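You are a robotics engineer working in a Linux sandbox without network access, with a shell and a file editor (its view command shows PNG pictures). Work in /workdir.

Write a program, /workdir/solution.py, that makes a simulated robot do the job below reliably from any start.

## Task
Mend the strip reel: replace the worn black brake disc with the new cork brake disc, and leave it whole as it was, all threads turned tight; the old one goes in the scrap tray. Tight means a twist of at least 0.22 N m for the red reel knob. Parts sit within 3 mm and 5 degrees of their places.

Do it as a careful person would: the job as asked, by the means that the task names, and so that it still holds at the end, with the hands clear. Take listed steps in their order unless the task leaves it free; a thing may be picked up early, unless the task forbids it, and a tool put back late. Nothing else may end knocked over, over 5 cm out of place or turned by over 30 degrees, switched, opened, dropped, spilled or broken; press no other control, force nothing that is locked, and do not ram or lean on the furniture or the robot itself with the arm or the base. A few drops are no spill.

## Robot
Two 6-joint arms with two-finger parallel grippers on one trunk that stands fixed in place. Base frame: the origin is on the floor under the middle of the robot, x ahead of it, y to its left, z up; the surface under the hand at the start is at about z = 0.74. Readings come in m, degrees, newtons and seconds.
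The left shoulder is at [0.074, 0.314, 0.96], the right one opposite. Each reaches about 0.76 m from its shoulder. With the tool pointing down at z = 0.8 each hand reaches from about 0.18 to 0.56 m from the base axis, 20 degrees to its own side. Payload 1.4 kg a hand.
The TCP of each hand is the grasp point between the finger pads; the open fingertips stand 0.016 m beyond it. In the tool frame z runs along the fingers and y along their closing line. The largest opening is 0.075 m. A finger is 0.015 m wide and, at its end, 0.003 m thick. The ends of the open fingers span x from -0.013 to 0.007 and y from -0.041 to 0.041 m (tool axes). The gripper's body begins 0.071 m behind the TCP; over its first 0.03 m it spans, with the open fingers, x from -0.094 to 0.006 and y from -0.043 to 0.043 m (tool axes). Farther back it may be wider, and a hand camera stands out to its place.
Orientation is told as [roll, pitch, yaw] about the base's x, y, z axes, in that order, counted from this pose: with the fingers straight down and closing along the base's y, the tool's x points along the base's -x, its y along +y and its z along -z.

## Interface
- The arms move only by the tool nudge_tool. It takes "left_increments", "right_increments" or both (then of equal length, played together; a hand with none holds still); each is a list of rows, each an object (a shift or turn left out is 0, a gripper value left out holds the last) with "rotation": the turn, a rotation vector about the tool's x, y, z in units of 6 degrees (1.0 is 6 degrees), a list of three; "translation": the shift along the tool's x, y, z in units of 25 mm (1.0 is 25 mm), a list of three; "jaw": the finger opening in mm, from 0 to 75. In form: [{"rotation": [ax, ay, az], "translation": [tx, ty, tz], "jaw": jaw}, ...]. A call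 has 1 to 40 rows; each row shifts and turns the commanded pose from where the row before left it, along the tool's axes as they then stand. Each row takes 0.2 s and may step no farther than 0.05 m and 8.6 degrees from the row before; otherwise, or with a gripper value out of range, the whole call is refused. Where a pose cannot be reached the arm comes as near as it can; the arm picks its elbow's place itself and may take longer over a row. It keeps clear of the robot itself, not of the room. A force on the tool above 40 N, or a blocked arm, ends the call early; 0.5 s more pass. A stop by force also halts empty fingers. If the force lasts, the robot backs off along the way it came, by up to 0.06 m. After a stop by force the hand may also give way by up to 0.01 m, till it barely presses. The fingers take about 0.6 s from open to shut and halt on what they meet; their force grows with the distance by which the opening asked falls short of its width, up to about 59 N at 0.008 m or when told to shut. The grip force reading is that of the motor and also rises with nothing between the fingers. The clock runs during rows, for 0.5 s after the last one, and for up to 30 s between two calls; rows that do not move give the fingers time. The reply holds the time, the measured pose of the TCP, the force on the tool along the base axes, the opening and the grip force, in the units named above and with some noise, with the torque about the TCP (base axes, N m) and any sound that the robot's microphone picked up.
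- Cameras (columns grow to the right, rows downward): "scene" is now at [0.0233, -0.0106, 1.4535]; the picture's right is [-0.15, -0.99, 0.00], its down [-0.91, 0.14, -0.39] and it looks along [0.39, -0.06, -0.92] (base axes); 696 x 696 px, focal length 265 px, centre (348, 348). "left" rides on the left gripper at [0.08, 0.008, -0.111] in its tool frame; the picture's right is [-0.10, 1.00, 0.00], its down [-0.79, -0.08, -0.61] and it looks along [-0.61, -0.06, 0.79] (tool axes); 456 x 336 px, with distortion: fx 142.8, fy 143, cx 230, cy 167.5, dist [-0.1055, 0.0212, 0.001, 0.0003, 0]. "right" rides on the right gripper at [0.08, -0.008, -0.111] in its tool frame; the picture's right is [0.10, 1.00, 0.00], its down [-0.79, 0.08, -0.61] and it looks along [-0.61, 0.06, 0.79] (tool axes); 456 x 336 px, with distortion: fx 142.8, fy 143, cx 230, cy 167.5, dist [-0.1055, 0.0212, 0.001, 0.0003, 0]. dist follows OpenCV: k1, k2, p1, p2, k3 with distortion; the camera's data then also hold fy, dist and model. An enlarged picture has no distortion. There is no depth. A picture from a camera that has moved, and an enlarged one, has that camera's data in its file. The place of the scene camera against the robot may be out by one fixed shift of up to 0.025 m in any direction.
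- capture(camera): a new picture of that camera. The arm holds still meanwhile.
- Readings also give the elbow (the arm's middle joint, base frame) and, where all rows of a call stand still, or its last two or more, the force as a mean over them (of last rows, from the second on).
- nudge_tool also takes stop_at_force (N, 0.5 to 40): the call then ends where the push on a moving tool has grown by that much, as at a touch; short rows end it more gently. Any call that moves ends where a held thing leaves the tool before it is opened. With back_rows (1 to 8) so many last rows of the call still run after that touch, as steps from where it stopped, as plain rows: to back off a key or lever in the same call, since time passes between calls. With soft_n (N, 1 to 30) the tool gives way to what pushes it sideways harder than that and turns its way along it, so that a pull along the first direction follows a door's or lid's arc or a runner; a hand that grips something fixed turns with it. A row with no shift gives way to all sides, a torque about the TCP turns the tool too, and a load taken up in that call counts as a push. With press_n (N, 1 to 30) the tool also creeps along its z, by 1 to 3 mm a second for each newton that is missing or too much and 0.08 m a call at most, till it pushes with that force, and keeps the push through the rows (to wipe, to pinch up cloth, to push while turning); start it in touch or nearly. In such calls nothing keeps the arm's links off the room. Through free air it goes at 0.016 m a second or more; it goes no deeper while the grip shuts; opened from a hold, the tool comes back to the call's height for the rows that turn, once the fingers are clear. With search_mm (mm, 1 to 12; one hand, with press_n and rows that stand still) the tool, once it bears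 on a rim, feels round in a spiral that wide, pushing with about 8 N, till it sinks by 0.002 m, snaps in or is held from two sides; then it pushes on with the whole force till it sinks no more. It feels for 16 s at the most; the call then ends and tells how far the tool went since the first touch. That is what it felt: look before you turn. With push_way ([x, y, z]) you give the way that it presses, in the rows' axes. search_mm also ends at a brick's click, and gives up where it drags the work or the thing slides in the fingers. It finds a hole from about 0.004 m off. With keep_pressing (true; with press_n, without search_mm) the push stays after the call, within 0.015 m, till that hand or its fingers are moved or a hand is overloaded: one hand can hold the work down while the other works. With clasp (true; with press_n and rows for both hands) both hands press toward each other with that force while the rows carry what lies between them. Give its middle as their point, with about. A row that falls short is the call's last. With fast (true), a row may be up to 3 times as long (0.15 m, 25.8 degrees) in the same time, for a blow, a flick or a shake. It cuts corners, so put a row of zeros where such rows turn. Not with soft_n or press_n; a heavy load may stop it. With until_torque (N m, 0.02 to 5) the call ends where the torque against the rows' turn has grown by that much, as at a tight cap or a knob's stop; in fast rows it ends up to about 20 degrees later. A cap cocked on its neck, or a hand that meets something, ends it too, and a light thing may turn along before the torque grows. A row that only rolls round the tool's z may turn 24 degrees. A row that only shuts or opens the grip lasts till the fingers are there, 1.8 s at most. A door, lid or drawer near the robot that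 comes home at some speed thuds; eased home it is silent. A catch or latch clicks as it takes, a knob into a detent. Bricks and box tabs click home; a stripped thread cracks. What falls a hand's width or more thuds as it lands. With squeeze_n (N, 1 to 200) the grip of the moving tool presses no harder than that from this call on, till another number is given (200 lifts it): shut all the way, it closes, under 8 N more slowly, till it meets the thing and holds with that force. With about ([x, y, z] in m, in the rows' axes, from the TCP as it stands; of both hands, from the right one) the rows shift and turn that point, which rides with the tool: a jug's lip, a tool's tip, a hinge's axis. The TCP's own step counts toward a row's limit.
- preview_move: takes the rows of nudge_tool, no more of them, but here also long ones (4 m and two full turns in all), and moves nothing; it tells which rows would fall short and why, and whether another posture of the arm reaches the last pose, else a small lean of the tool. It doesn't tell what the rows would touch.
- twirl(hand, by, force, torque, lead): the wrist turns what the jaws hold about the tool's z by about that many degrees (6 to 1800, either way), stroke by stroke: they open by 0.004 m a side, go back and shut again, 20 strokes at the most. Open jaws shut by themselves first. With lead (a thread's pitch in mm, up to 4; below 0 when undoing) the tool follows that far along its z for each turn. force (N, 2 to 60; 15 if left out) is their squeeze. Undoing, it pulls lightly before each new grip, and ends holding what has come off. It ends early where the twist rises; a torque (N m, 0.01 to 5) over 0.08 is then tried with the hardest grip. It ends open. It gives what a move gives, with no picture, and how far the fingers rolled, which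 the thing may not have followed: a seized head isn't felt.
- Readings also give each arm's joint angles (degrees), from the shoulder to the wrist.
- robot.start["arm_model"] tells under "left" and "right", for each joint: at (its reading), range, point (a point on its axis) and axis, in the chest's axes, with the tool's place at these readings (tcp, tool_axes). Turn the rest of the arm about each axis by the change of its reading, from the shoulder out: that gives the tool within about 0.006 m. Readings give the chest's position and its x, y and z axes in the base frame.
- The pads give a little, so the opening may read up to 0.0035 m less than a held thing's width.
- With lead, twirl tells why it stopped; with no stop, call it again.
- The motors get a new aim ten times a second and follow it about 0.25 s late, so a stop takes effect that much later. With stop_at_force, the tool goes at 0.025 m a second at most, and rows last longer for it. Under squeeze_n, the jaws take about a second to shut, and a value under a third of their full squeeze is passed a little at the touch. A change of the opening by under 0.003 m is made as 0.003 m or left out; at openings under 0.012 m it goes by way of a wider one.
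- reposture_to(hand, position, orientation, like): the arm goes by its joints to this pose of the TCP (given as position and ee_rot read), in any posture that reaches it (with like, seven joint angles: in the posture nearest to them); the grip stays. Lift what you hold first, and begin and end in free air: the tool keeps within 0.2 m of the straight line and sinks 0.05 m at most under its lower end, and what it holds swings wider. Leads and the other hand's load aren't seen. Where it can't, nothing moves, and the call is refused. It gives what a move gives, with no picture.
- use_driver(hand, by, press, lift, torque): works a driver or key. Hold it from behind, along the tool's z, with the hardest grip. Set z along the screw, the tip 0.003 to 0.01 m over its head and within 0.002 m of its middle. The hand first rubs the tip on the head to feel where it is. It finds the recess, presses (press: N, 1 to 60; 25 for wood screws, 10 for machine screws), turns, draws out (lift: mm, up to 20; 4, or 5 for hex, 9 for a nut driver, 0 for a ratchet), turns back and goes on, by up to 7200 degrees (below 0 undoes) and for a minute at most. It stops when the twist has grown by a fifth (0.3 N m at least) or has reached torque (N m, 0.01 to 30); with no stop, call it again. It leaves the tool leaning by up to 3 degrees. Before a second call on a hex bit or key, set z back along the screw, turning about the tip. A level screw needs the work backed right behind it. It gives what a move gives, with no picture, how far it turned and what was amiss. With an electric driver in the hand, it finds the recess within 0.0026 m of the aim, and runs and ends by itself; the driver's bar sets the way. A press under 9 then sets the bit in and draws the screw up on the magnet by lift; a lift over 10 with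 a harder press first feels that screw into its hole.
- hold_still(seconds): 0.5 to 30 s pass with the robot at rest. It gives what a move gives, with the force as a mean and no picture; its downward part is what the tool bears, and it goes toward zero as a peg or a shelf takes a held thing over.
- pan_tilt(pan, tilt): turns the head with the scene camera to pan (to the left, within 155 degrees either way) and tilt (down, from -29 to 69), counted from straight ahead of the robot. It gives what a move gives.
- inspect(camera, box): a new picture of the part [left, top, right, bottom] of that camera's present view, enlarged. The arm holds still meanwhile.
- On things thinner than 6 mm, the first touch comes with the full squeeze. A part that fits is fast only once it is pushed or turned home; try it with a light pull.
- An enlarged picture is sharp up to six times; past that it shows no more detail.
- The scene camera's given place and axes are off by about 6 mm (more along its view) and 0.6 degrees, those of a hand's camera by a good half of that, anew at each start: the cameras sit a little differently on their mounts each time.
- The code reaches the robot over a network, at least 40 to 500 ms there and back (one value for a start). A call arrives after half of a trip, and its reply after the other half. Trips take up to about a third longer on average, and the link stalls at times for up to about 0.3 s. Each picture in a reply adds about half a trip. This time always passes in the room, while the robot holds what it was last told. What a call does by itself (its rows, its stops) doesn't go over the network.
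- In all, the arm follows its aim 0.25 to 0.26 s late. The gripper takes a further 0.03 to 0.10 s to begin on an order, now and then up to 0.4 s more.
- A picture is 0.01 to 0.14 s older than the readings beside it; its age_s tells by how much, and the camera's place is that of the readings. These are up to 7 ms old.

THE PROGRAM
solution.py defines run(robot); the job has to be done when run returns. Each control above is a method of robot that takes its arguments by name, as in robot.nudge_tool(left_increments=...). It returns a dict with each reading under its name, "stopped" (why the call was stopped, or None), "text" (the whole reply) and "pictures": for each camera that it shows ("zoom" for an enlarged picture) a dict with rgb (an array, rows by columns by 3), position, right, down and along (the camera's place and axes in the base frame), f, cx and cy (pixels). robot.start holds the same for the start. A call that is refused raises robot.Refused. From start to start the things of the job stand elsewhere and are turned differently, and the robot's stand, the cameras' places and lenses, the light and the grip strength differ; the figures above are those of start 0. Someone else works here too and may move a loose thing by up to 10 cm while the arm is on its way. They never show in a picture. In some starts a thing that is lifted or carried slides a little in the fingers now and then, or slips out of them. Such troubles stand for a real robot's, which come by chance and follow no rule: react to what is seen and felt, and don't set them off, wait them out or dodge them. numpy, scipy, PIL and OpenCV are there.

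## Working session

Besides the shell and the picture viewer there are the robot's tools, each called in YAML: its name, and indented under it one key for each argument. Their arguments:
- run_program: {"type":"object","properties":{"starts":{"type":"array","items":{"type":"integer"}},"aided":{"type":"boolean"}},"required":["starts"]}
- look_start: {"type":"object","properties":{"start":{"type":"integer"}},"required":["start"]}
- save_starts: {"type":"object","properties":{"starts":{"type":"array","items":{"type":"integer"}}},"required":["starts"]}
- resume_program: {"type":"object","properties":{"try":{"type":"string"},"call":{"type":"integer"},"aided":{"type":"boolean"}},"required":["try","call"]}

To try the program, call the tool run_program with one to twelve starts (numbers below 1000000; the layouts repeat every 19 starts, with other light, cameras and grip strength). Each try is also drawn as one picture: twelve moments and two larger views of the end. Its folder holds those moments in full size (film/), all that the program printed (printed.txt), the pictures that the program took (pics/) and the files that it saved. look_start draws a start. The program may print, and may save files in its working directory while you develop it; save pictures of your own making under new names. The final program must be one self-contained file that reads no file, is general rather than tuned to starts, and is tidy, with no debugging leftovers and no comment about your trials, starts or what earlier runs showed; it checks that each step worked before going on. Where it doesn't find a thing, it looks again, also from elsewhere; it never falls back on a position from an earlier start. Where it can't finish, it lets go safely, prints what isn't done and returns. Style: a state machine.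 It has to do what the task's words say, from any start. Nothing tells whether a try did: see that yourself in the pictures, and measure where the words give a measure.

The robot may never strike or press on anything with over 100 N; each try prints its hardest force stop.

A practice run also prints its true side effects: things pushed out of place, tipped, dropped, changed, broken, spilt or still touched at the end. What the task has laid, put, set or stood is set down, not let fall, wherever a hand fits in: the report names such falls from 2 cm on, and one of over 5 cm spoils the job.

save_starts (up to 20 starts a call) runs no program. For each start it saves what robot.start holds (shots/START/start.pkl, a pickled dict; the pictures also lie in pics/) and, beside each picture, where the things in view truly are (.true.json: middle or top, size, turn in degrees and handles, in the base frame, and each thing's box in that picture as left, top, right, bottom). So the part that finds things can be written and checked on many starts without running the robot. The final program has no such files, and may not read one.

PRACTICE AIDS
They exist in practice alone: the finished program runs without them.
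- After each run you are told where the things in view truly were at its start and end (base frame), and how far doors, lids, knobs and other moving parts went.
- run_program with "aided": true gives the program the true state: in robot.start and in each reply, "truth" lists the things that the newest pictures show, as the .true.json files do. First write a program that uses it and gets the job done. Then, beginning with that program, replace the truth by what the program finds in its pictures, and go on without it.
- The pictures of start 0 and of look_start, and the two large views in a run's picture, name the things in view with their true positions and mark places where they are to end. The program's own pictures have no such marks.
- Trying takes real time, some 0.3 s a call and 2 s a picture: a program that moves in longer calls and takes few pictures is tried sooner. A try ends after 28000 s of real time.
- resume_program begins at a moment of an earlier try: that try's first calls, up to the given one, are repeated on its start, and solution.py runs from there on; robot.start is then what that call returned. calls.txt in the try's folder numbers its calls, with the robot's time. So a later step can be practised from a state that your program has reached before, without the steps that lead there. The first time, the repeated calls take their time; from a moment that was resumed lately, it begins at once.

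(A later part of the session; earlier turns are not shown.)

```bash
cd /workdir/dev; sed -n 300,570p job.py
```

```text
        knob.place, hand.held, self.turns = "spindle", None, self.thread_turns
        self.stack.append(knob)
        for _ in range(3):
            if not self.turn_knob(low, until_torque=0.15):
                break
        if self.knob_is_loose():
            self.carry(hand, knob, hand.grip)
            raise Trouble("the knob's thread has not caught")
        return self.screw_down

    def screw_down(self):
        """Run the knob down stroke by stroke, till the twist rises."""
        low, high = self.approach_knob()
        while self.turns > -3:
            self.grip_knob(high)
            if self.turn_knob(low, until_torque=0.1):
                return self.tighten
        self.askew = True
        raise Trouble("the knob does not come to its seat")

    def tighten(self):
        """Turn on in small steps, till the twist stays well over what is asked."""
        hand = self.worker
        low, high = self.stroke()
        early = self.turns > self.thread_turns - 2
        self.grip_knob(high, 45)
        twists = [0.0]
        for yaw in np.arange(high - 2, max(low, high - 50), -2.0):
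            self.turn_knob(yaw)
            twists.append(hand.read("wrist_torque")[2])
            if min(twists[-2:]) > TIGHT + (0 if early else TWIST_MARGIN):
                break
        else:
            return self.screw_down
        hand.set_jaw(self.knob.opening)
        self.tight, self.askew = not early, early
        if early:
            raise Trouble("the knob binds before it comes to its seat")
        self.turns = 0.0
        return self.choose

    def check(self):
        """See that the tight knob sits on its seat, and draw the hands clear."""
        self.knob.pose = at_height(self.knob.pose, self.knob.seat)
        self.sight_seated(self.knob, np.mean(self.stroke()))
        if self.worn.place != "tray":
            return self.give_up
        for hand in self.hands:
            hand.stow()
        print("Done: the cork disc is in, the knob is tight and the worn disc lies in the tray.")
        return None

    def seek(self):
        """Look for a part that is not where it should be: on the spindle, then wherever it may have fallen."""
        part = self.part
        level = 0 if part is self.worn else self.wanted.index(part)
        if level == len(self.stack) and apart(part.pose.p, self.spindle) < 0.05:
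            for high in (0.0, 0.008):
                if self.shows_on_spindle(part, part.seat + high, np.mean(self.stroke())):
                    part.place, self.askew = "spindle", high > 0 or part is not self.knob
                    self.stack.append(part)
                    if part is self.knob:
                        self.turns = high / PITCH
                    return self.choose
        for point in self.likely_places(part):
            for hand in islice(self.hands_over(point), 3):
                for patch in part.patches(hand.look(ring(point, 0.1 + part.radius)), point, 0.1, self.on_bench):
                    view = hand.look(ring(patch, 1.3 * part.radius + 0.02))
                    seen = part.fit_resting(view, self.rests(part, view.camera.p, patch), 0.015, depth=0.008, tilt=5.0)
                    if seen:
                        scrapped = part is self.worn and self.tray.distance(seen.p) < -0.024
                        part.pose, part.place = seen, "tray" if scrapped else "astray"
                        return self.choose
        part.place = "hidden"
        raise Trouble(f"the {part.name} is nowhere in sight")

    def seek_tray(self):
        """Find the tray anew with the head camera."""
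        for pan, tilt in HEAD_VIEWS:
            seen = self.tray.find(self.overview(pan, tilt), self.tray.pose, 0.3, self.vacant(self.tray))
            if seen:
                self.tray.pose, self.tray.place = seen, "bench"
                return self.choose
        raise Trouble("the tray is nowhere in sight")

    def recover(self):
        """Take stock after a step that did not work."""
        self.troubles += 1
        if self.troubles > MOST_TROUBLES:
            return self.give_up
        for hand in self.hands:
            if hand.held and not self.holds(hand, hand.held):
                hand.held.pose, hand.held.place = hand.pose @ hand.grip, "lost"
                hand.held = None
                hand.set_jaw(WIDE)
            elif not hand.held and hand.read("grip_force") > 4:
                hand.set_jaw(min(hand.width + 18, WIDE))
        return self.choose

    def give_up(self):
        """Set down what is held, draw the hands clear and tell what is not done."""
        for hand in self.hands:
            with suppress(Exception):
                if hand.held:
                    self.part = hand.held
                    self.park()
            with suppress(Exception):
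                if hand.held:
                    spot = self.free_spot(hand.held, [(hand, hand.held.grip(0))])
                    hand.travel(upright([*spot[:2], CRUISE], hand.bearing(spot)))
            with suppress(Exception):
                if hand.held:
                    hand.lower(at_height(hand.goal, TABLE), 5)
                hand.set_jaw(WIDE)
                hand.stow()
        undone = [f"the {part.name} is not on the spindle" for part in self.wanted if part not in self.stack]
        if self.worn.place != "tray":
            undone.append(f"the {self.worn.name} is not in the tray")
        undone.append("the last check is not made" if self.tight else "the knob is not turned tight")
        print(f"Not done: {'; '.join(undone)}.")
        return None

    # Planning

    def set_spindle(self, point):
        self.spindle = np.r_[point[:2], TABLE]
        for part in self.stack:
            part.pose, part.place = Pose([*point[:2], part.seat]), "spindle"

    def things(self, but=None):
        """All that stands on the bench: the tray, the spindle with its base, and the tiers of the parts."""
        posts = [Post(self.spindle, 0.055, 0.009), Post(self.spindle, 0.016, SPINDLE_TIP - TABLE)] + self.unknown
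        return [self.tray] + posts + [tier for part in self.around(but) for tier in part.tiers()]

    def around(self, but):
        """The other parts that lie where they were last seen."""
        return [part for part in self.parts if part is not but and part.place in ("bench", "astray", "spindle")]

    def on_bench(self, grid):
        return (grid[..., 0] > 0.14) & (self.bench.distance("tall", grid) > 0.01)

    def vacant(self, thing):
        """A test for the points at which this thing may stand on the bench."""
        others = self.around(thing)
        return lambda grid: np.all([in_front(grid)] + [apart(grid, part.pose.p) > part.radius for part in others], 0)

    def rests(self, part, eye, point):
        """The poses in which a fallen part that shows at this point may rest: flat on something, or leaning."""
        def foot(z):
            return eye + (point - eye) * (z + part.face / 2 - eye[2]) / (point[2] - eye[2]) - UP * part.face / 2
        things = self.things(part)
        tops = [foot(thing.pose.p[2] + thing.height) for thing in things]
        yield Pose(foot(TABLE))
        yield from (Pose(top) for top, thing in zip(tops, things) if thing.distance(top) < 0.005)
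        for tilt in np.radians([11, 22, 33, 43, 52, 61]):
            p = foot(TABLE + part.radius * np.sin(tilt))
            for way in {tuple(thing.away(p).round(1)) for thing in things if abs(thing.distance(p)) < part.radius}:
                R = rot(np.cross(UP, unit(np.array(way))) * tilt)
                yield Pose(p + (UP - R[:, 2]) * part.face / 2, R)

    def clearance(self, tool, point, opening):
        """The least gap between the hand and anything but what lies at this point or bears it."""
        tips, body, wrist = map(tool.apply, hand_points(opening))
        points = np.r_[tips, body]
        gaps = [self.bench.headroom(np.r_[points, wrist]).min(), points[:, 0].min() - PLATE_EDGE,
                body[:, 2].min() - TABLE]
        gaps += [np.maximum(thing.distance(points), points[:, 2] - thing.pose.p[2] - thing.height).min()
                 for thing in self.things() if thing.distance(point) > 0 or thing.pose.p[2] > point[2] + 0.01]
        return min(gaps)

    def stance(self, hand, point, grip, yaws=None, opening=WIDE, gap=0.012, axis=UP):
        """A tool pose in reach and in the clear at which a part so gripped stands at this point, along this axis."""
        if not 0.12 < apart(point, hand.base) < 0.62:
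            return None
        ahead = hand.bearing(point) - heading(grip.inv().R)
        yaws = ahead + np.arange(-110, 111, 10) if yaws is None else yaws
        for yaw in sorted(yaws, key=lambda yaw: abs(wrap(yaw - ahead))):
            tool = Pose(point, swing(UP, axis) @ spin(yaw)) @ grip.inv()
            if self.suits(hand, tool, point, opening, gap):
                return tool
        return None

    def suits(self, hand, tool, point, opening, gap):
        """Whether the hand can come straight down to this pose, at what lies at this point."""
        lowest = tool.apply(hand_points(opening)[0])[:, 2].min()
        return ((hand.held or lowest > TABLE - 0.002) and min(hand.slack(tool), hand.slack(at_height(tool, CRUISE))) > 3
                and self.clearance(tool, point, opening) > gap
                and not any(apart(tool.p, pose.p) < 0.015 and between(tool.R, pose.R) < 14 for pose in hand.barred))

    def spindle_stance(self, grip, z, yaws=None):
        """The working hand's pose at which a part so gripped stands on the spindle at this height."""
        point = np.r_[self.spindle[:2], z]
        tool = self.stance(self.worker, point, grip, yaws) or self.stance(self.worker, point, grip, gap=0.002)
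        if not tool:
            raise Trouble("the spindle is out of reach")
        return tool

    def stroke(self):
        """The least and the greatest yaw between which the working hand can turn the knob."""
        middle = heading(self.spindle_stance(self.knob.grip(0), self.knob.seat).R)
        ends = []
        for step in (-5, 5):
            yaw = middle
            while abs(yaw - middle) < 90 and self.worker.slack(upright([*self.spindle[:2], 0.872], yaw + step)) > 3:
                yaw += step
            ends.append(yaw)
        return ends

    def next_user(self, part):
        """The hand that is to bring this part to its place, and the grip that it needs for that."""
        if part is not self.worn:
            return self.worker, part.grip(0)
        for lean in LEANS:
            for hand in sorted(self.hands, key=lambda hand: hand is not self.worker):
                if self.stance(hand, self.tray.pose.p, part.grip(lean)):
                    return hand, part.grip(lean)
        raise Trouble("the tray is out of reach")

    def taker(self, part):
        """The hand that can take this part from where it lies, and its pose for that."""
        nearest = sorted(self.hands, key=lambda hand: apart(hand.base, part.pose.p))
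        choices = [self.next_user(part)] + [(hand, part.grip(lean)) for lean in LEANS for hand in nearest]
        point, yaws = part.pose.p, None
        if part.turned == 90:
            point, yaws = point + UP * (part.core - 0.009), heading(part.pose.R) + np.arange(0, 360, 90)
        for gap in (0.012, 0.003):
            for hand, grip in choices:
                tool = self.stance(hand, point, grip, yaws, part.opening, gap, part.pose.axis)
                if tool:
                    return hand, tool
        return None

    def tipper(self, part, pose):
        """The hand that can tip a part that lies so, its pose and lean to take it, and its lean to set it down."""
        lies, leans = part.turned == 90, TIPPING_LEANS[part.turned]
        middle = pose.p + UP * (part.core if lies else 0.65 * part.height)
        yaws = heading(pose.R) + np.arange(0, 360, 20 if not lies else 360 if part.capped else 180)
        hands = sorted(self.hands, key=lambda hand: hand is not self.worker)
        for gap, hand, (take, put), yaw in product((0.012, 0.003), hands, (leans, leans[::-1]), yaws):
            tool = upright(middle, yaw + 180 * (take > put), take) @ Pose(-TIPPING_PADS)
            if self.suits(hand, tool, pose.p, part.opening, gap):
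                return hand, tool, take, put
        return None

    def room(self, part, points):
        """The gap that this part would leave round itself at these points."""
        taken = [Post(spot, other.radius, 0) for other, spot in self.spots.items()
                 if other is not part and spot is not None]
        things = self.things(part) + taken + [Post(self.spindle, 0.072, 0)]
        gaps = [thing.distance(points) for thing in things] + [self.bench.distance("other", points) - 0.01]
        return np.minimum(np.min(gaps, 0) - max(part.radius, 0.03), self.bench.distance("tall", points) - 0.065)

    def is_free(self, part, spot, users):
        return self.room(part, spot) > 0.012 and all(self.stance(hand, spot, grip) for hand, grip in users)

    def free_spot(self, part, users):
        """A spot on the bare bench that suits these hands and grips: roomy, and well within their reach."""
        points = self.bench.grid[::3, ::3].reshape(-1, 3)
        room = self.room(part, points)
        reach = np.max([apart(points, hand.base) for hand, _ in users], 0)
        shared = np.max([apart(points, hand.base) for hand in self.hands], 0)
        cost = (apart(points, self.spindle) + 3 * np.maximum(reach - 0.42, 0) + 2 * np.maximum(0.31 - points[:, 0], 0)
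                - 8 * np.minimum(room, 0.035) + 1.5 * np.maximum(0.55 - shared, 0) * (part in self.wanted[1:]))
        cost[(room < 0.013) | (reach > 0.52) | (points[:, 0] < 0.22)] = np.inf
        for best in np.argsort(cost)[:150]:
            if np.isfinite(cost[best]) and self.is_free(part, points[best], users):
                return points[best]
        return None

    # Looking
```

```bash
cd /workdir/dev; cat core.py
```

```text
from vis import *
#---


# The robot

TABLE = 0.74  # the bench's height; each hand learns from its pictures how far its own readings differ
CRUISE = 0.888  # the TCP's height at which a held part clears the spindle

# The gripper in mm and tool axes: its opening, the corners of a finger's end, and a finger's hull from its inner face.
WIDE = 75.0
TIP = np.array([7.0, 0.0, 13.0])
HEEL = np.array([-13.0, 0.0, 16.0])
TIP_THICKNESS = 3.1
FINGER = np.array([(8, -0.5, 15), (8, 4, 15), (-14, -0.5, 17), (8, 8, -6), (8, 34, -50), (8, 34, -75),
                   (8, -0.5, -75), (-62, -0.5, -75)], float)


class Trouble(Exception):
    """A step did not work."""


def upright(p, yaw, lean=0.0):
    """A tool that points down, or outward from there by lean degrees."""
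    return Pose(p, spin(yaw) @ rot([0, -np.radians(lean), 0]) @ DOWN)


def heading(R):
    """The yaw of a tool or a part, told by its y axis."""
    return np.degrees(np.arctan2(-R[0, 1], R[1, 1]))


def at_height(pose, z):
    return Pose([*pose.p[:2], z], pose.R)


def apart(a, b):
    """The level distance between points."""
    return np.linalg.norm((a - b)[..., :2], axis=-1)


def wrap(degrees, period=360.0):
    return (degrees + period / 2) % period - period / 2


def between(a, b):
    """The angle between two orientations."""
    return np.degrees(Rotation.from_matrix(a.T @ b).magnitude())


def blend(a, b, t):
    """The pose at the share t of the way from a to b."""
    turn = Rotation.from_matrix(a.R.T @ b.R).as_rotvec()
    return Pose(a.p + t * (b.p - a.p), a.R @ rot(t * turn))


class Link:
    """The robot with its newest readings."""

    def __init__(self, robot):
        self.robot, self.readings = robot, dict(robot.start)
        self.gains = {name: white_balance(picture["rgb"]) for name, picture in robot.start["pictures"].items()}

    def __call__(self, control, **arguments):
        try:
            reply = getattr(self.robot, control)(**arguments)
        except self.robot.Refused as refusal:
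            raise Trouble(f"{control} was refused: {refusal}") from None
        self.readings.update(reply)
        return reply

    def zoom(self, camera, uv):
        """An enlarged picture of the part of the camera's view that holds these pixels."""
        size = np.array(self.robot.start["pictures"][camera]["rgb"].shape[1::-1])
        low = np.clip(uv.min(0), 0, size - 24)
        high = np.clip(uv.max(0), low + 24, size)
        box = [int(round(x)) for x in (*low, *high)]
        return View(self("inspect", camera=camera, box=box)["pictures"]["zoom"], self.gains[camera])


class Hand:
    """One arm. Its poses are true ones: what its camera sees corrects what its motors read.

    Aim is the pose last commanded, as the motors would read it; mount is the camera's pose in the tool; grip is the
    held part's pose in the tool; barred lists the poses at which the hand was stopped short.
    """

    # How large each of the errors in effects() is likely to be.
    SPREAD = np.r_[np.radians([1.0, 1.0, 3.0, 4.0, 2.0, 0.35, 0.35, 1.0, 1.0]),
                   np.array([6, 6, 8, 8, 8, 3, 3, 3, 3]) * MM]

    def __init__(self, link, side):
        self.link, self.side = link, side
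        start = link.robot.start
        model = start["arm_model"][side]
        chest = np.array(start["chest position"])
        joints = np.array(model["point"]) + chest
        tool = Pose(model["tcp"] + chest, Rotation.from_matrix(np.array(model["tool_axes"]).T).as_matrix())
        self.base = np.r_[joints[0, :2], joints[1, 2]]
        self.links = [np.linalg.norm(a - b) for a, b in
                      ((joints[1], self.base), (joints[3], joints[1]), (joints[4], joints[3]))]
        self.crank = tool.inv().apply(joints[6]) * [1, 1, 0]
        self.wrist = np.diff(np.r_[tool.inv().apply(joints[4:6])[:, 2], 0])
        self.limits = np.array(model["range"])
        self.lens = start["pictures"][side]
        self.aim = self.reading()
        self.given_mount = self.aim.inv() @ camera_of(self.lens)
        self.mount = self.given_mount
        self.error = np.zeros(len(self.SPREAD))
        self.sightings, self.barred = [], []
        self.ready = self.unseen = False
        self.held = self.grip = None
        self.tries = 0

    def read(self, name):
        return np.array(self.link.readings[f"{self.side}_{name}"], float)

    def reading(self):
        turn = Rotation.from_euler("xyz", self.read("ee_rot"), degrees=True).as_matrix()
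        return Pose(self.read("position"), turn @ DOWN)

    @property
    def pose(self):
        return self.corrected(self.reading())

    @property
    def goal(self):
        return self.corrected(self.aim)

    @property
    def width(self):
        """The opening in mm."""
        return float(self.read("width")) / MM

    def bearing(self, point):
        return np.degrees(np.arctan2(*(point - self.base)[1::-1]))

    def effects(self, read):
        """How each of the arm's errors shifts and turns the tool at this pose."""
        roll = read.apply(self.crank)
        out = unit((roll - self.base) * [1, 1, 0])
        side, none = np.cross(UP, out), np.zeros(3)
        far, high = ((roll - self.base) @ out - 0.42) / 0.2, (roll[2] - 0.85) / 0.2
        turns = [(UP, self.base), (side, self.base), (read.axis, roll), (side, roll), (out, roll),
                 (read.R[:, 0], read.p), (read.R[:, 1], read.p), (side * far, roll), (side * high, roll)]
        shifts = [out, side, UP, *np.eye(3)[:2], out * far, out * high, UP * far, UP * high]
        return np.array([np.r_[np.cross(axis, read.p - point), axis] for axis, point in turns]
                        + [np.r_[shift, none] for shift in shifts]).T

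    def corrected(self, read):
        """The true pose at this reading."""
        change = self.effects(read) @ self.error
        return Pose(read.p + change[:3], rot(change[3:]) @ read.R)

    def command_for(self, pose):
        """The reading at this true pose."""
        read = pose
        for _ in range(4):
            change = self.effects(read) @ self.error
            read = Pose(pose.p - change[:3], rot(-change[3:]) @ pose.R)
        return read

    def learn(self, view, seen, place, doubt):
        """Add a sighting of an upright thing at a known place, and fit the arm's errors to all sightings.

        Doubt is that of the place (x, y, z in mm) and of the tilt. Tells the thing's pose with the new errors.
        """
        self.sightings.append((view.read, self.effects(view.read), view.tool.inv() @ seen, np.array(place),
                               np.r_[np.array(doubt[:3]) * MM, np.radians([doubt[3]] * 2)]))
        for _ in range(3):
            matrix, vector = np.diag(self.SPREAD ** -2), -self.error / self.SPREAD ** 2
            for read, effects, relative, where, sigma in self.sightings:
                change = effects @ self.error
                tool = Pose(read.p + change[:3], rot(change[3:]) @ read.R)
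                thing = tool @ relative
                miss = np.r_[thing.p - where, thing.axis[:2]] / sigma
                slope = np.r_[effects[:3] + np.cross(effects[3:].T, thing.p - tool.p).T,
                              np.cross(effects[3:].T, thing.axis).T[:2]] / sigma[:, None]
                weight = 1 / np.sqrt(1 + (miss / 2.5) ** 2)
                matrix += slope.T @ (slope * weight[:, None])
                vector -= slope.T @ (miss * weight)
            self.error = self.error + np.linalg.solve(matrix, vector)
        return self.corrected(view.read) @ view.tool.inv() @ seen

    def slack(self, pose):
        """Degrees left to the nearest end of a joint's range at this pose; negative out of reach."""
        read = self.command_for(pose)
        hub = read.apply(self.crank) - self.wrist[1] * read.axis - self.base
        out = unit(hub * [1, 1, 0])
        side = np.cross(UP, out)
        down = unit(read.axis - (read.axis @ side) * side)
        arm = hub - self.wrist[0] * down
        offset, upper, fore = self.links
        r, z = arm @ out - offset, arm[2]
        cosine = (r * r + z * z - upper ** 2 - fore ** 2) / (2 * upper * fore)
        if cosine > 1:
            return -30.0 * cosine
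        bend = np.arccos(max(cosine, -1))
        forearm = np.arctan2(z, r) - np.arctan2(upper * np.sin(bend), fore + upper * np.cos(bend))
        pitch = 76.2 + np.degrees(forearm - np.arctan2(down @ out, -down[2]))
        roll = angle(-read.R[:, 0], np.cross(down, side))
        return min(self.limits[4, 1] - pitch, self.limits[6, 1] - roll, (np.degrees(bend) - 8) / 2,
                   self.limits[3, 1] - 13.8 - np.degrees(bend))

    def rows(self, poses):
        """Rows that take the aim through these read poses."""
        rows, last = [], self.aim
        for pose in poses:
            step = last.inv() @ pose
            rows.append({"translation": (step.p / 0.025).tolist(),
                         "rotation": (Rotation.from_matrix(step.R).as_rotvec(degrees=True) / 6).tolist()})
            last = pose
        return rows

    def path(self, goals, step, turn):
        """Read poses that lead through these goals in steps and turns of this size."""
        poses, last = [], self.goal
        for goal in goals:
            count = int(max(np.linalg.norm(goal.p - last.p) / step, between(last.R, goal.R) / turn)) + 1
            poses += [self.command_for(blend(last, goal, (i + 1) / count)) for i in range(count)]
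            last = goal
        return poses

    def nudge(self, rows, **options):
        return self.link("nudge_tool", **{f"{self.side}_increments": rows}, **options)

    def move(self, *goals, step=0.025, turn=7.0, jaw=None, rest=0, **options):
        """Go through these poses; tells why the move was stopped, if it was."""
        poses = self.path(goals, step, turn)
        poses += poses[-1:] * rest
        for first in range(0, len(poses), 40):
            part = poses[first:first + 40]
            rows = self.rows(part)
            if jaw is not None:
                rows[0]["jaw"] = jaw
            reply = self.nudge(rows, **options)
            short = any(name.startswith(f"{self.side} hand out of reach") for name in reply)
            stopped = reply["stopped"] or next((name for name in reply if " leant on " in name), None)
            self.aim = self.reading() if stopped or short else part[-1]
            if stopped:
                return stopped
            if short and np.linalg.norm(self.aim.p - part[-1].p) > 0.008:
                self.barred.append(goals[-1])
                return "out of reach"
        return None

    def go(self, *goals, **options):
        """A move on which nothing should be met."""
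        stopped = self.move(*goals, **options)
        if stopped:
            raise Trouble(f"the {self.side} hand was stopped on its way: {stopped}")

    def settle(self, goal, within=0.001):
        """Bring the free hand right to this pose, against sag and friction."""
        for _ in range(3):
            self.aim = self.reading()
            if np.linalg.norm(self.pose.p - goal.p) < within and between(self.pose.R, goal.R) < 1.0:
                return
            self.go(goal, step=0.015, rest=1)

    def lower(self, goal, force, step=0.003):
        """Go slowly toward this pose; tells whether something was met on the way."""
        return self.move(goal, step=step, stop_at_force=force, rest=1) is not None

    def feel_for_hole(self):
        """Press the held part on what it has met, and feel round till it sinks."""
        self.nudge([{}] * 2, press_n=6, search_mm=6)
        self.aim = self.reading()

    def polar(self, pose):
        """Bearing, radius and height about the shoulder, with the tool's yaw and lean against the arm."""
        bearing = self.bearing(pose.p)
        lean = swing(-UP, spin(-bearing) @ pose.axis)
        yaw = heading(lean.T @ spin(-bearing) @ pose.R)
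        return np.r_[bearing, apart(pose.p, self.base), pose.p[2], yaw, Rotation.from_matrix(lean).as_rotvec()]

    def within_reach(self, polar):
        """The pose with these polar values, drawn in and set upright as far as the arm needs."""
        turn = spin(polar[0])
        radii = np.arange(polar[1], min(polar[1], 0.3) - 0.001, -0.004)
        for radius, lean in [*product(radii, [1]), *product(radii[-1:], np.linspace(0.9, 0, 10))]:
            place = self.base + radius * turn[:, 0]
            pose = Pose([*place[:2], polar[2]], turn @ rot(lean * polar[4:]) @ spin(polar[3]) @ DOWN)
            if self.slack(pose) > 1:
                break
        return pose

    def travel(self, *goals, jaw=None):
        """Go up to cruising height, and from there round the shoulder to each of these poses."""
        self.aim = self.reading()
        stops = [self.polar(pose) for pose in (self.goal, at_height(self.goal, max(self.goal.p[2], CRUISE)), *goals)]
        poses = []
        for a, b in zip(stops, stops[1:]):
            count = int(np.max(abs(b - a)[:4] / [4, 0.025, 0.02, 6.5])) + 1
            poses += [self.within_reach(a + (b - a) * (i + 1) / count) for i in range(count)]
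        self.go(*poses, step=0.045, turn=8.0, jaw=jaw, rest=1)

    def stow(self):
        """Draw the hand in and aside, out of the head's sight of the bench."""
        side = np.sign(self.base[1])
        home = self.polar(upright(self.base * [1, 1, 0] + [0.16, 0.2 * side, 0.98], 30 * side))
        near = self.polar(self.pose)
        near[1:3], near[4:] = home[1:3], 0
        if np.linalg.norm(self.pose.p - self.within_reach(home).p) > 0.02:
            self.travel(self.within_reach(near), self.within_reach(home))

    def set_jaw(self, opening, **options):
        return self.nudge([{"jaw": float(opening)}, {}], **options)

    def look(self, points):
        """An enlarged picture of these points, with the fingers masked."""
        seen = (self.pose @ self.mount).inv().apply(points)
        seen[:, 2] = np.maximum(seen[:, 2], 0.65 * np.linalg.norm(seen[:, :2], axis=1))
        lens = self.lens
        matrix = np.array([[lens["f"], 0, lens["cx"]], [0, lens.get("fy", lens["f"]), lens["cy"]], [0, 0, 1]])
        distortion = np.array(lens.get("dist", np.zeros(5)), float)
        uv = cv2.projectPoints(seen, np.zeros(3), np.zeros(3), matrix, distortion)[0]
        view = self.link.zoom(self.side, uv.reshape(-1, 2))
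        view.read = view.camera @ self.given_mount.inv()
        view.tool = self.corrected(view.read)
        view.camera = view.tool @ self.mount
        for sign in (-1, 1):
            view.cover(view.tool.apply((FINGER + [0, self.width / 2, 0]) * [1, sign, 1] * MM))
        return view

    def find_fingertips(self):
        """Place the camera against the open fingers, seen over the bare bench; tells whether they showed."""
        half = (self.width + TIP_THICKNESS) / 2
        corners = [(x, y, TIP[2]) for x in (-14, 26) for y in (-half - 13, half + 13)]
        self.mount = self.given_mount
        view = self.look(self.pose.apply(np.array(corners) * MM))
        x, y = np.meshgrid(np.arange(-10, 22, 0.1), np.arange(-11, 11, 0.1), indexing="ij")
        tips = []
        for sign in (-1, 1):
            plane = np.dstack([x, y + sign * half, 0 * x + TIP[2]])
            warmth = sample(view.map("warm"), view.project(view.tool.apply(plane * MM)))
            bench, finger = np.median(warmth[-30:]), np.percentile(warmth[:40], 92)
            covered = warmth > (bench + finger) / 2
            end = np.argmax(covered.sum(1) < 12)
            if finger - bench < 0.25 or end < 30 or covered[end + 15:].mean() > 0.01 or covered[end - 12].sum() > 45:
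                return False
            tips.append([x[end, 0], plane[end - 12:end - 4, :, 1][covered[end - 12:end - 4]].mean(), TIP[2]])
        tips, eye = np.array(tips), self.mount.p / MM
        off = eye + (tips.mean(0) - eye) * 2 * half / (tips[1, 1] - tips[0, 1]) - TIP
        if np.linalg.norm(off) > 28 or abs(tips[1, 0] - tips[0, 0]) > 2.5:
            return False
        self.mount = self.given_mount.shifted(-off * MM)
        return True
```

```bash
cd /workdir/dev; cat shapes.py; cat build.py; cat x6.py; cat x5.py
```

```text
from core import *
#---


# The things on the bench

MATCHED, SURE = 0.55, 0.85  # shares of a shape's edges that have to show


def disc_shape(top, foot, face):
    """A brake disc, with the colour measures of its far rim, its foot and its face."""
    return (Shape().rim(top, 27, 10.4, -1).rim(foot, 27, 0.8, 1).rim(face, 27, 10.7, 1)
            .rim(face, 6.75, 9.8, hole=True))


def flange_shape():
    return Shape().rim("warm", 70, 2.3, -1).rim("warm", 70, 0.4, 1)


def reel_shape():
    return flange_shape().rim("dark", 15, 23.2, -1).solid(15, 0, 24.5)


def base_shape():
    return Shape().rim("warm", 55, 9, -1).rim("light", 55, 9.5, 1).solid(27, 9, 47)


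def keeper_shape():
    shape = Shape().rim("black", 23, 22.8, -1).rim("black", 23, 3.2, 1).solid(23, 0, 22.8)
    arm = (((27, 6.6), (67, 6.6), (0, 1)), ((27, -6.6), (67, -6.6), (0, -1)), ((68, -5), (68, 5), (1, 0)))
    for k in range(6):
        turn = spin(60 * k)
        for a, b, out in arm:
            shape.bar("black", turn @ (*a, 0), turn @ (*b, 0), turn @ (*out, 0), 3.2)
    return shape


def spring_shape():
    return Shape().drum("yellow", 11.5, 0.4, 19.6).rim("light", 11.5, 19.6, 1).rim("light", 6.8, 19.6, hole=True)


def knob_shape():
    return (Shape(rough=0.9).rim("warm", 17.7, 19.5, -1).rim("warm", 18.2, 0.5, 1).wall("warm", 18.1, 0, 20)
            .solid(17, 0, 19.5))


def lying_shape(r, half, colour="warm", rough=0.0):
    """A cylinder of this radius and half length that lies on its side."""
    return Shape(rough).wall(colour, r, -half, half).end(colour, r, -half).end(colour, r, half).laid(r)


def share(mask, shown, kernel, least):
    """Round each cell, the share of the kernel's cells in sight that the mask holds."""
    kernel = kernel.astype(np.float32) / kernel.sum()
    found, total = (cv2.filter2D(m.astype(np.float32), -1, kernel, borderType=cv2.BORDER_CONSTANT)
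                    for m in (mask & shown, shown))
    return found / np.maximum(total, least)


def square(half, cell):
    """A level grid round the origin."""
    steps = np.arange(-int(half / cell), int(half / cell) + 1) * cell
    return np.stack(np.meshgrid(steps, steps, [0.0], indexing="ij"), -1)[:, :, 0]


class Post:
    """An upright cylinder that the hands keep clear of."""

    def __init__(self, foot, radius, height):
        self.pose, self.radius, self.height = Pose(foot), radius, height

    def distance(self, points):
        return apart(points, self.pose.p) - self.radius

    def away(self, point):
        """The way that a part tilts which leans on it at this point."""
        return unit((point - self.pose.p) * [1, 1, 0])


class Part:
    """A part of the reel: its looks and measures (given in mm), and where it is now.

    It is gripped round its core, with the fingertips clear above its foot; seat is the height of that foot over
    the bench when the part is on the spindle. A fall may leave it turned by 90 or 180 degrees: then its pose is
    that of the spot under its middle, and if it lies on its side, the x of that pose runs from foot to top.
    """

    def __init__(self, name, shapes, paint, radius, core, height, seat, clear, brim=0, symmetry=0, shows_tilt=True,
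                 lying=None, capped=False):
        self.name, self.shapes, self.paint, self.symmetry, self.shows_tilt = name, shapes, paint, symmetry, shows_tilt
        self.radius, self.core, self.height, self.clear, self.brim = np.array([radius, core, height, clear, brim]) * MM
        self.seat = TABLE + seat * MM
        self.blob, self.face = (self.radius, self.brim) if paint == "brass" else (self.core, self.height)
        self.opening = min(WIDE, 2 * core + 18)
        self.lying, self.capped, self.turned = lying, capped, 0
        self.pose = self.place = self.yaw = None

    @property
    def top(self):
        return 2 * self.core if self.turned == 90 else self.height

    @property
    def twisted(self):
        """How far its arms, if it has any, are turned from the yaw at which they first stood."""
        known = self.symmetry and self.yaw is not None
        return abs(wrap(heading(self.pose.R) - self.yaw, self.symmetry)) if known else 0.0

    def hull(self, pose, margin=0.0):
        """Points that enclose it at this pose."""
        return pose.apply(np.r_[ring(0 * UP, self.radius + margin), ring(UP * self.top, self.core + margin)])

    def tiers(self):
        """Upright cylinders that hold it as it lies."""
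        rise = self.radius * np.hypot(*self.pose.axis[:2])
        core = Post(self.pose.p, self.core, rise + self.top)
        return [core, Post(self.pose.p, self.radius, rise + self.brim)] if self.brim else [core]

    def grip(self, lean):
        """Its pose in a tool that takes it with this lean."""
        R = upright(0 * UP, 0, lean).R
        lowest = (np.array([TIP, HEEL]) @ R.T)[:, 2].min()
        pads = R @ (np.clip(0.3 * lean, -6, 2), 0, 10)
        return Pose([-pads[0] * MM, 0, self.clear - lowest * MM], R).inv()

    def match(self, view, shape, guess, span, depth, tilt):
        """The pose within span of the guess at which this shape fits best, and the share of its edges that show."""
        if shape is self.lying:
            turns, tilt, patch = np.arange(-90, 90, 7.5), 0, ring(UP * 1.7 * self.core, 0.3 * self.core, 40)
        else:
            turns = np.arange(0, self.symmetry, 5) - self.symmetry / 2 if self.symmetry else (0,)
            tilt, patch = tilt * self.shows_tilt, ring(UP * self.face, 0.8 * self.blob, 40)
        pose = search(view, shape, guess, span, depth, turns)
        loose = (20, 20, 2 * depth / MM, tilt, tilt, 5 if len(turns) > 1 else 0)
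        pose, matched = refine(view, shape, pose, loose, Pose(guess.p, pose.R))
        uv = view.project(pose.apply(patch))
        colours = sample(view.rgb, uv[:, None])[view.shows(uv), 0]
        return pose, matched if len(colours) >= 8 and painted(colours, self.paint).mean() > 0.35 else 0.0

    def fit(self, view, guess, span, depth=0.004, tilt=3.0):
        """Its pose in this picture, if it stands within span of the guess."""
        for shape in self.shapes:
            pose, matched = self.match(view, shape, guess, span, depth, tilt)
            if matched > MATCHED:
                return pose
        return None

    def fit_resting(self, view, guesses, span, depth=0.004, tilt=3.0):
        """Its pose near the best of these guesses, be it standing or turned over."""
        best, found, lies = MATCHED, None, False
        for guess in guesses:
            steep = angle(guess.axis, UP)
            for shape in self.shapes + [self.lying] * bool(self.lying and steep < 5):
                if shape is self.lying and best > SURE:
                    break
                pose, matched = self.match(view, shape, guess, span, depth, tilt)
                matched -= 0.001 * steep + 0.05 * (shape is not self.shapes[0])
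                if matched > best and abs(pose.p[2] - guess.p[2]) < 0.008 + 1.5 * depth:
                    best, found, lies = matched, pose, shape is self.lying
        if found is None:
            return None
        self.turned = 90 if lies else 180 * self.shows_hole(view, found @ Pose(UP * self.height))
        towards = unit(found.inv().apply(view.camera.p))[0]
        if lies and self.capped and abs(towards) > 0.2:
            end = found @ Pose([np.sign(towards) * self.height / 2, 0, self.core], rot([0, np.pi / 2, 0]))
            if self.shows_hole(view, end) == (towards > 0):
                return Pose(found.p, found.R @ spin(180))
        return found

    def shows_hole(self, view, face):
        """Whether the face at this pose is the open one of a capped part."""
        middle, around = (np.median(sample(view.map("light"), view.project(face.apply(ring(0, r)))[:, None]))
                          for r in (0.003, 0.01))
        return self.capped and middle < around - 0.3

    def patches(self, view, centre, span, allowed):
        """The middles of the best few patches of its colour and size within span of this point."""
        cell = max(self.blob / 7, 0.002)
        grid, rgb, shown = view.from_above(centre, span + self.radius, centre[2] + self.face / 2, cell)
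        far = np.linalg.norm(square(self.radius + 0.018, cell), axis=2)
        around = (far > self.radius + 0.006) & (far < self.radius + 0.018)
        coloured, bench = painted(rgb, self.paint), painted(rgb, "bench")
        if self.paint == "grey" and (bench & shown).any():
            coloured &= rgb[..., 1] < np.median(rgb[bench & shown, 1])
        score = share(coloured, shown, far < self.blob, 0.7) - share(coloured, shown, around, 0.5)
        score *= (score > 0.25) * allowed(grid) * (1 + 2 * share(bench, shown, around, 0.5))
        for _ in range(4):
            best = np.unravel_index(score.argmax(), score.shape)
            if score[best] <= 0:
                return
            yield grid[best]
            score[apart(grid, grid[best]) < self.blob + 0.01] = 0

    def find(self, view, guess, span, allowed, **options):
        """Its pose, if it rests within span of the guess and at that height."""
        for patch in self.patches(view, guess.p, span, allowed):
            pose = self.fit_resting(view, [Pose([*patch[:2], guess.p[2]], guess.R)], 0.015, **options)
            if pose:
                return pose
        return None


class Tray:
    """The scrap tray."""

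    height, floor, radius = 0.025, TABLE + 0.004, 0.082
    HALF = np.array([0.065, 0.05])

    def __init__(self):
        self.pose, self.place = None, "bench"

    def hull(self, pose, margin=0.0):
        x, y = self.HALF + margin
        return pose.apply([(i, j, z) for i in (-x, x) for j in (-y, y) for z in (0, self.height)])

    def distance(self, points, pose=None):
        """How far these points lie outside its rim; negative inside."""
        over = abs((pose or self.pose).inv().apply(points)[..., :2]) - self.HALF
        return np.linalg.norm(np.maximum(over, 0), axis=-1) + np.minimum(over.max(-1), 0)

    def away(self, point):
        """The way that a part tilts which leans on its rim at this point."""
        return unit(np.array([abs(self.distance(point + step)) - abs(self.distance(point - step))
                              for step in np.eye(3) * MM]) + 1e-9)

    def find(self, view, guess, span, allowed):
        """Its pose, as that of a steel-grey oblong with the bench all round it."""
        cell = 0.002 if span < 0.15 else 0.004
        grid, rgb, shown = view.from_above(guess.p, span + self.radius, TABLE + self.height, cell)
        grey, bench = painted(rgb, "grey"), painted(rgb, "bench")
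        usable = allowed(grid) & (apart(grid, guess.p) < span)
        best = (0.6, None)
        for yaw in range(0, 180, 4):
            out = self.distance(square(0.1, cell), Pose(0 * UP, spin(yaw)))
            rim, beside, around = ((out > a) & (out < b) for a, b in ((-0.012, 0), (0, 0.012), (0.005, 0.03)))
            score = share(~bench, shown, rim, 0.5) - share(grey, shown, beside, 0.4)
            score *= usable & (share(grey, shown, out < 0, 0.4) > 0.6) & (share(bench, shown, around, 0.4) > 0.5)
            if score.max() > best[0]:
                best = (score.max(), Pose([*grid.reshape(-1, 3)[score.argmax(), :2], TABLE], spin(yaw)))
        return best[1]


class Bench:
    """What the head camera tells of the bench around the things of the job."""

    CELL, CARD_LEAN, BACK = 0.005, 0.45, 0.44

    def __init__(self, view, hulls):
        self.grid, rgb, shown = view.from_above(np.array([0.4, 0.0]), 0.8, TABLE, self.CELL)
        for hull in hulls:
            view.cover(hull)
        behind = shown & ~view.shows(view.project(self.grid), 1)
        other = cv2.medianBlur((~(painted(rgb, "bench") & shown | behind)).astype(np.uint8), 3)
        tall = cv2.medianBlur((other & ~painted(rgb, "floor") & shown & (self.grid[..., 0] > 0.27)).astype(np.uint8), 7)
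        self.maps = {name: cv2.distanceTransform(1 - mask, cv2.DIST_L2, 5) * self.CELL
                     for name, mask in (("other", other), ("tall", tall))}

    def distance(self, kind, points):
        """How far these points lie from what is not bench ("other"), or from what may stand on it ("tall")."""
        cells = np.rint((points - self.grid[0, 0])[..., :2] / self.CELL).astype(int).clip(0, len(self.grid) - 1)
        return self.maps[kind][cells[..., 0], cells[..., 1]]

    def headroom(self, points):
        """The gap between these points and what stands about: low things, and at the back cards that lean away."""
        high = points[:, 2] - TABLE
        feet = points - np.outer(high, [self.CARD_LEAN, 0, 0])
        cards = np.maximum(self.distance("tall", feet), self.BACK - feet[:, 0])
        return np.minimum(self.distance("tall", points) + 0.2 * high, cards)
import sys,pickle,zlib,base64
# build.py [final] [resume=RUN:CALL] [extra.py] : joins the files into solution.py
args=sys.argv[1:]; out=[]
def text(f):
    s=open('/workdir/dev/'+f).read()
    return (s.split('#---\n',1)[1] if '#---\n' in s else s).rstrip('\n')+'\n'
out=[text(f) for f in('vis.py','core.py','shapes.py','job.py')]
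res=[]
for a in args:
    if a.startswith('resume='):
        run,calls=a[7:].split(':'); S,start,bench=pickle.load(open(f'/workdir/runs/{run}/snap.pkl','rb'))
        import numpy as np
        for p in start['pictures'].values(): pass
        res.append(([S[int(c)] for c in calls.split(',')],start,bench))
if res: out.append('RESUME=%r\n'%base64.b64encode(zlib.compress(pickle.dumps(res))).decode())
out+=[text(a) for a in args if a.endswith('.py')]
if 'final' not in args: out.append(text('rec.py'))
open('/workdir/solution.py','w').write('\n'.join(out))
def experiment(job):
    state=job.survey
    for _ in range(25):
        name=state.__name__
        try: state=state()
        except (Trouble,ValueError) as e: print(name,str(e)[:100]); state=job.recover
        if state is None or len(_LOG)>300: break
        if name in('park','put_on','scrap','start_thread') and not any(h.held for h in job.hands) and not [p for p in job.parts if p.place in('lost','hidden','astray')]: print('RESCUED'); break
DROP=0.45
def experiment(job):
    rng=np.random.default_rng(int(abs(job.link.readings['left_contact_force'][0]*1e3+job.link.readings['right_contact_force'][1]*1e4+job.link.robot.start['pictures']['scene']['rgb'].astype(int).sum())))
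    move=Hand.move; done=set(); count=[0]
    def mv(self,*goals,step=0.025,turn=7.0,**o):
        part=self.held
        if len(_LOG)>1100: raise KeyboardInterrupt
        if part and step==0.045 and not RESUME:
            poses=self.path(goals,step,turn); d=[apart(self.corrected(p).p,job.spindle) for p in poses]
            out=d[0]<0.03 and d[-1]>0.1; inn=d[-1]<0.02 and d[0]>0.1
            if (out or inn) and (part,out) not in done and len(poses)<38:
                done.add((part,out))
                if rng.random()<DROP*(0.6 if out and part in(job.knob,job.spring) else 1):
                    r=rng.uniform(0.003,0.06+part.radius)
                    k=next((i for i,x in enumerate(d) if (x>r if out else x<r)),len(d)-1)+1
                    poses=(poses+poses[-1:]*3)[:k+2]; rows=self.rows(poses); rows[k]['jaw']=WIDE
                    self.nudge(rows); self.aim=self.reading(); job.troubles=0
                    rep=job.link('capture',camera='scene'); rep2=job.link('capture',camera=self.side)
                    t=[t for t in rep2.get('truth',[])+rep.get('truth',[]) if t['name']==part.name and 'centre' in t]
                    txt='DROP %s %s r=%.0f'%(part.name.split()[-1],'out' if out else 'in',r*1e3)
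                    if t: t=t[0]; c=np.array(t['centre']); txt+=' -> d %.0f z %.0f tilt %s'%(apart(c,job.spindle)*1e3,c[2]*1e3,t['tilt'])
                    note(txt); print(txt)
                    self.nudge([{'jaw':0.0},{}])
                    return 'dropped'
        return move(self,*goals,step=step,turn=turn,**o)
    Hand.move=mv
    import builtins; seen=set(); pr=builtins.print
    def quiet(*a):
        s=' '.join(map(str,a))
        if s not in seen and not s.endswith('dropped'): pr(s[:110])
        seen.add(s)
    globals()['print']=quiet
    try: Job.run(job)
    except KeyboardInterrupt: pr('CAPPED')
```

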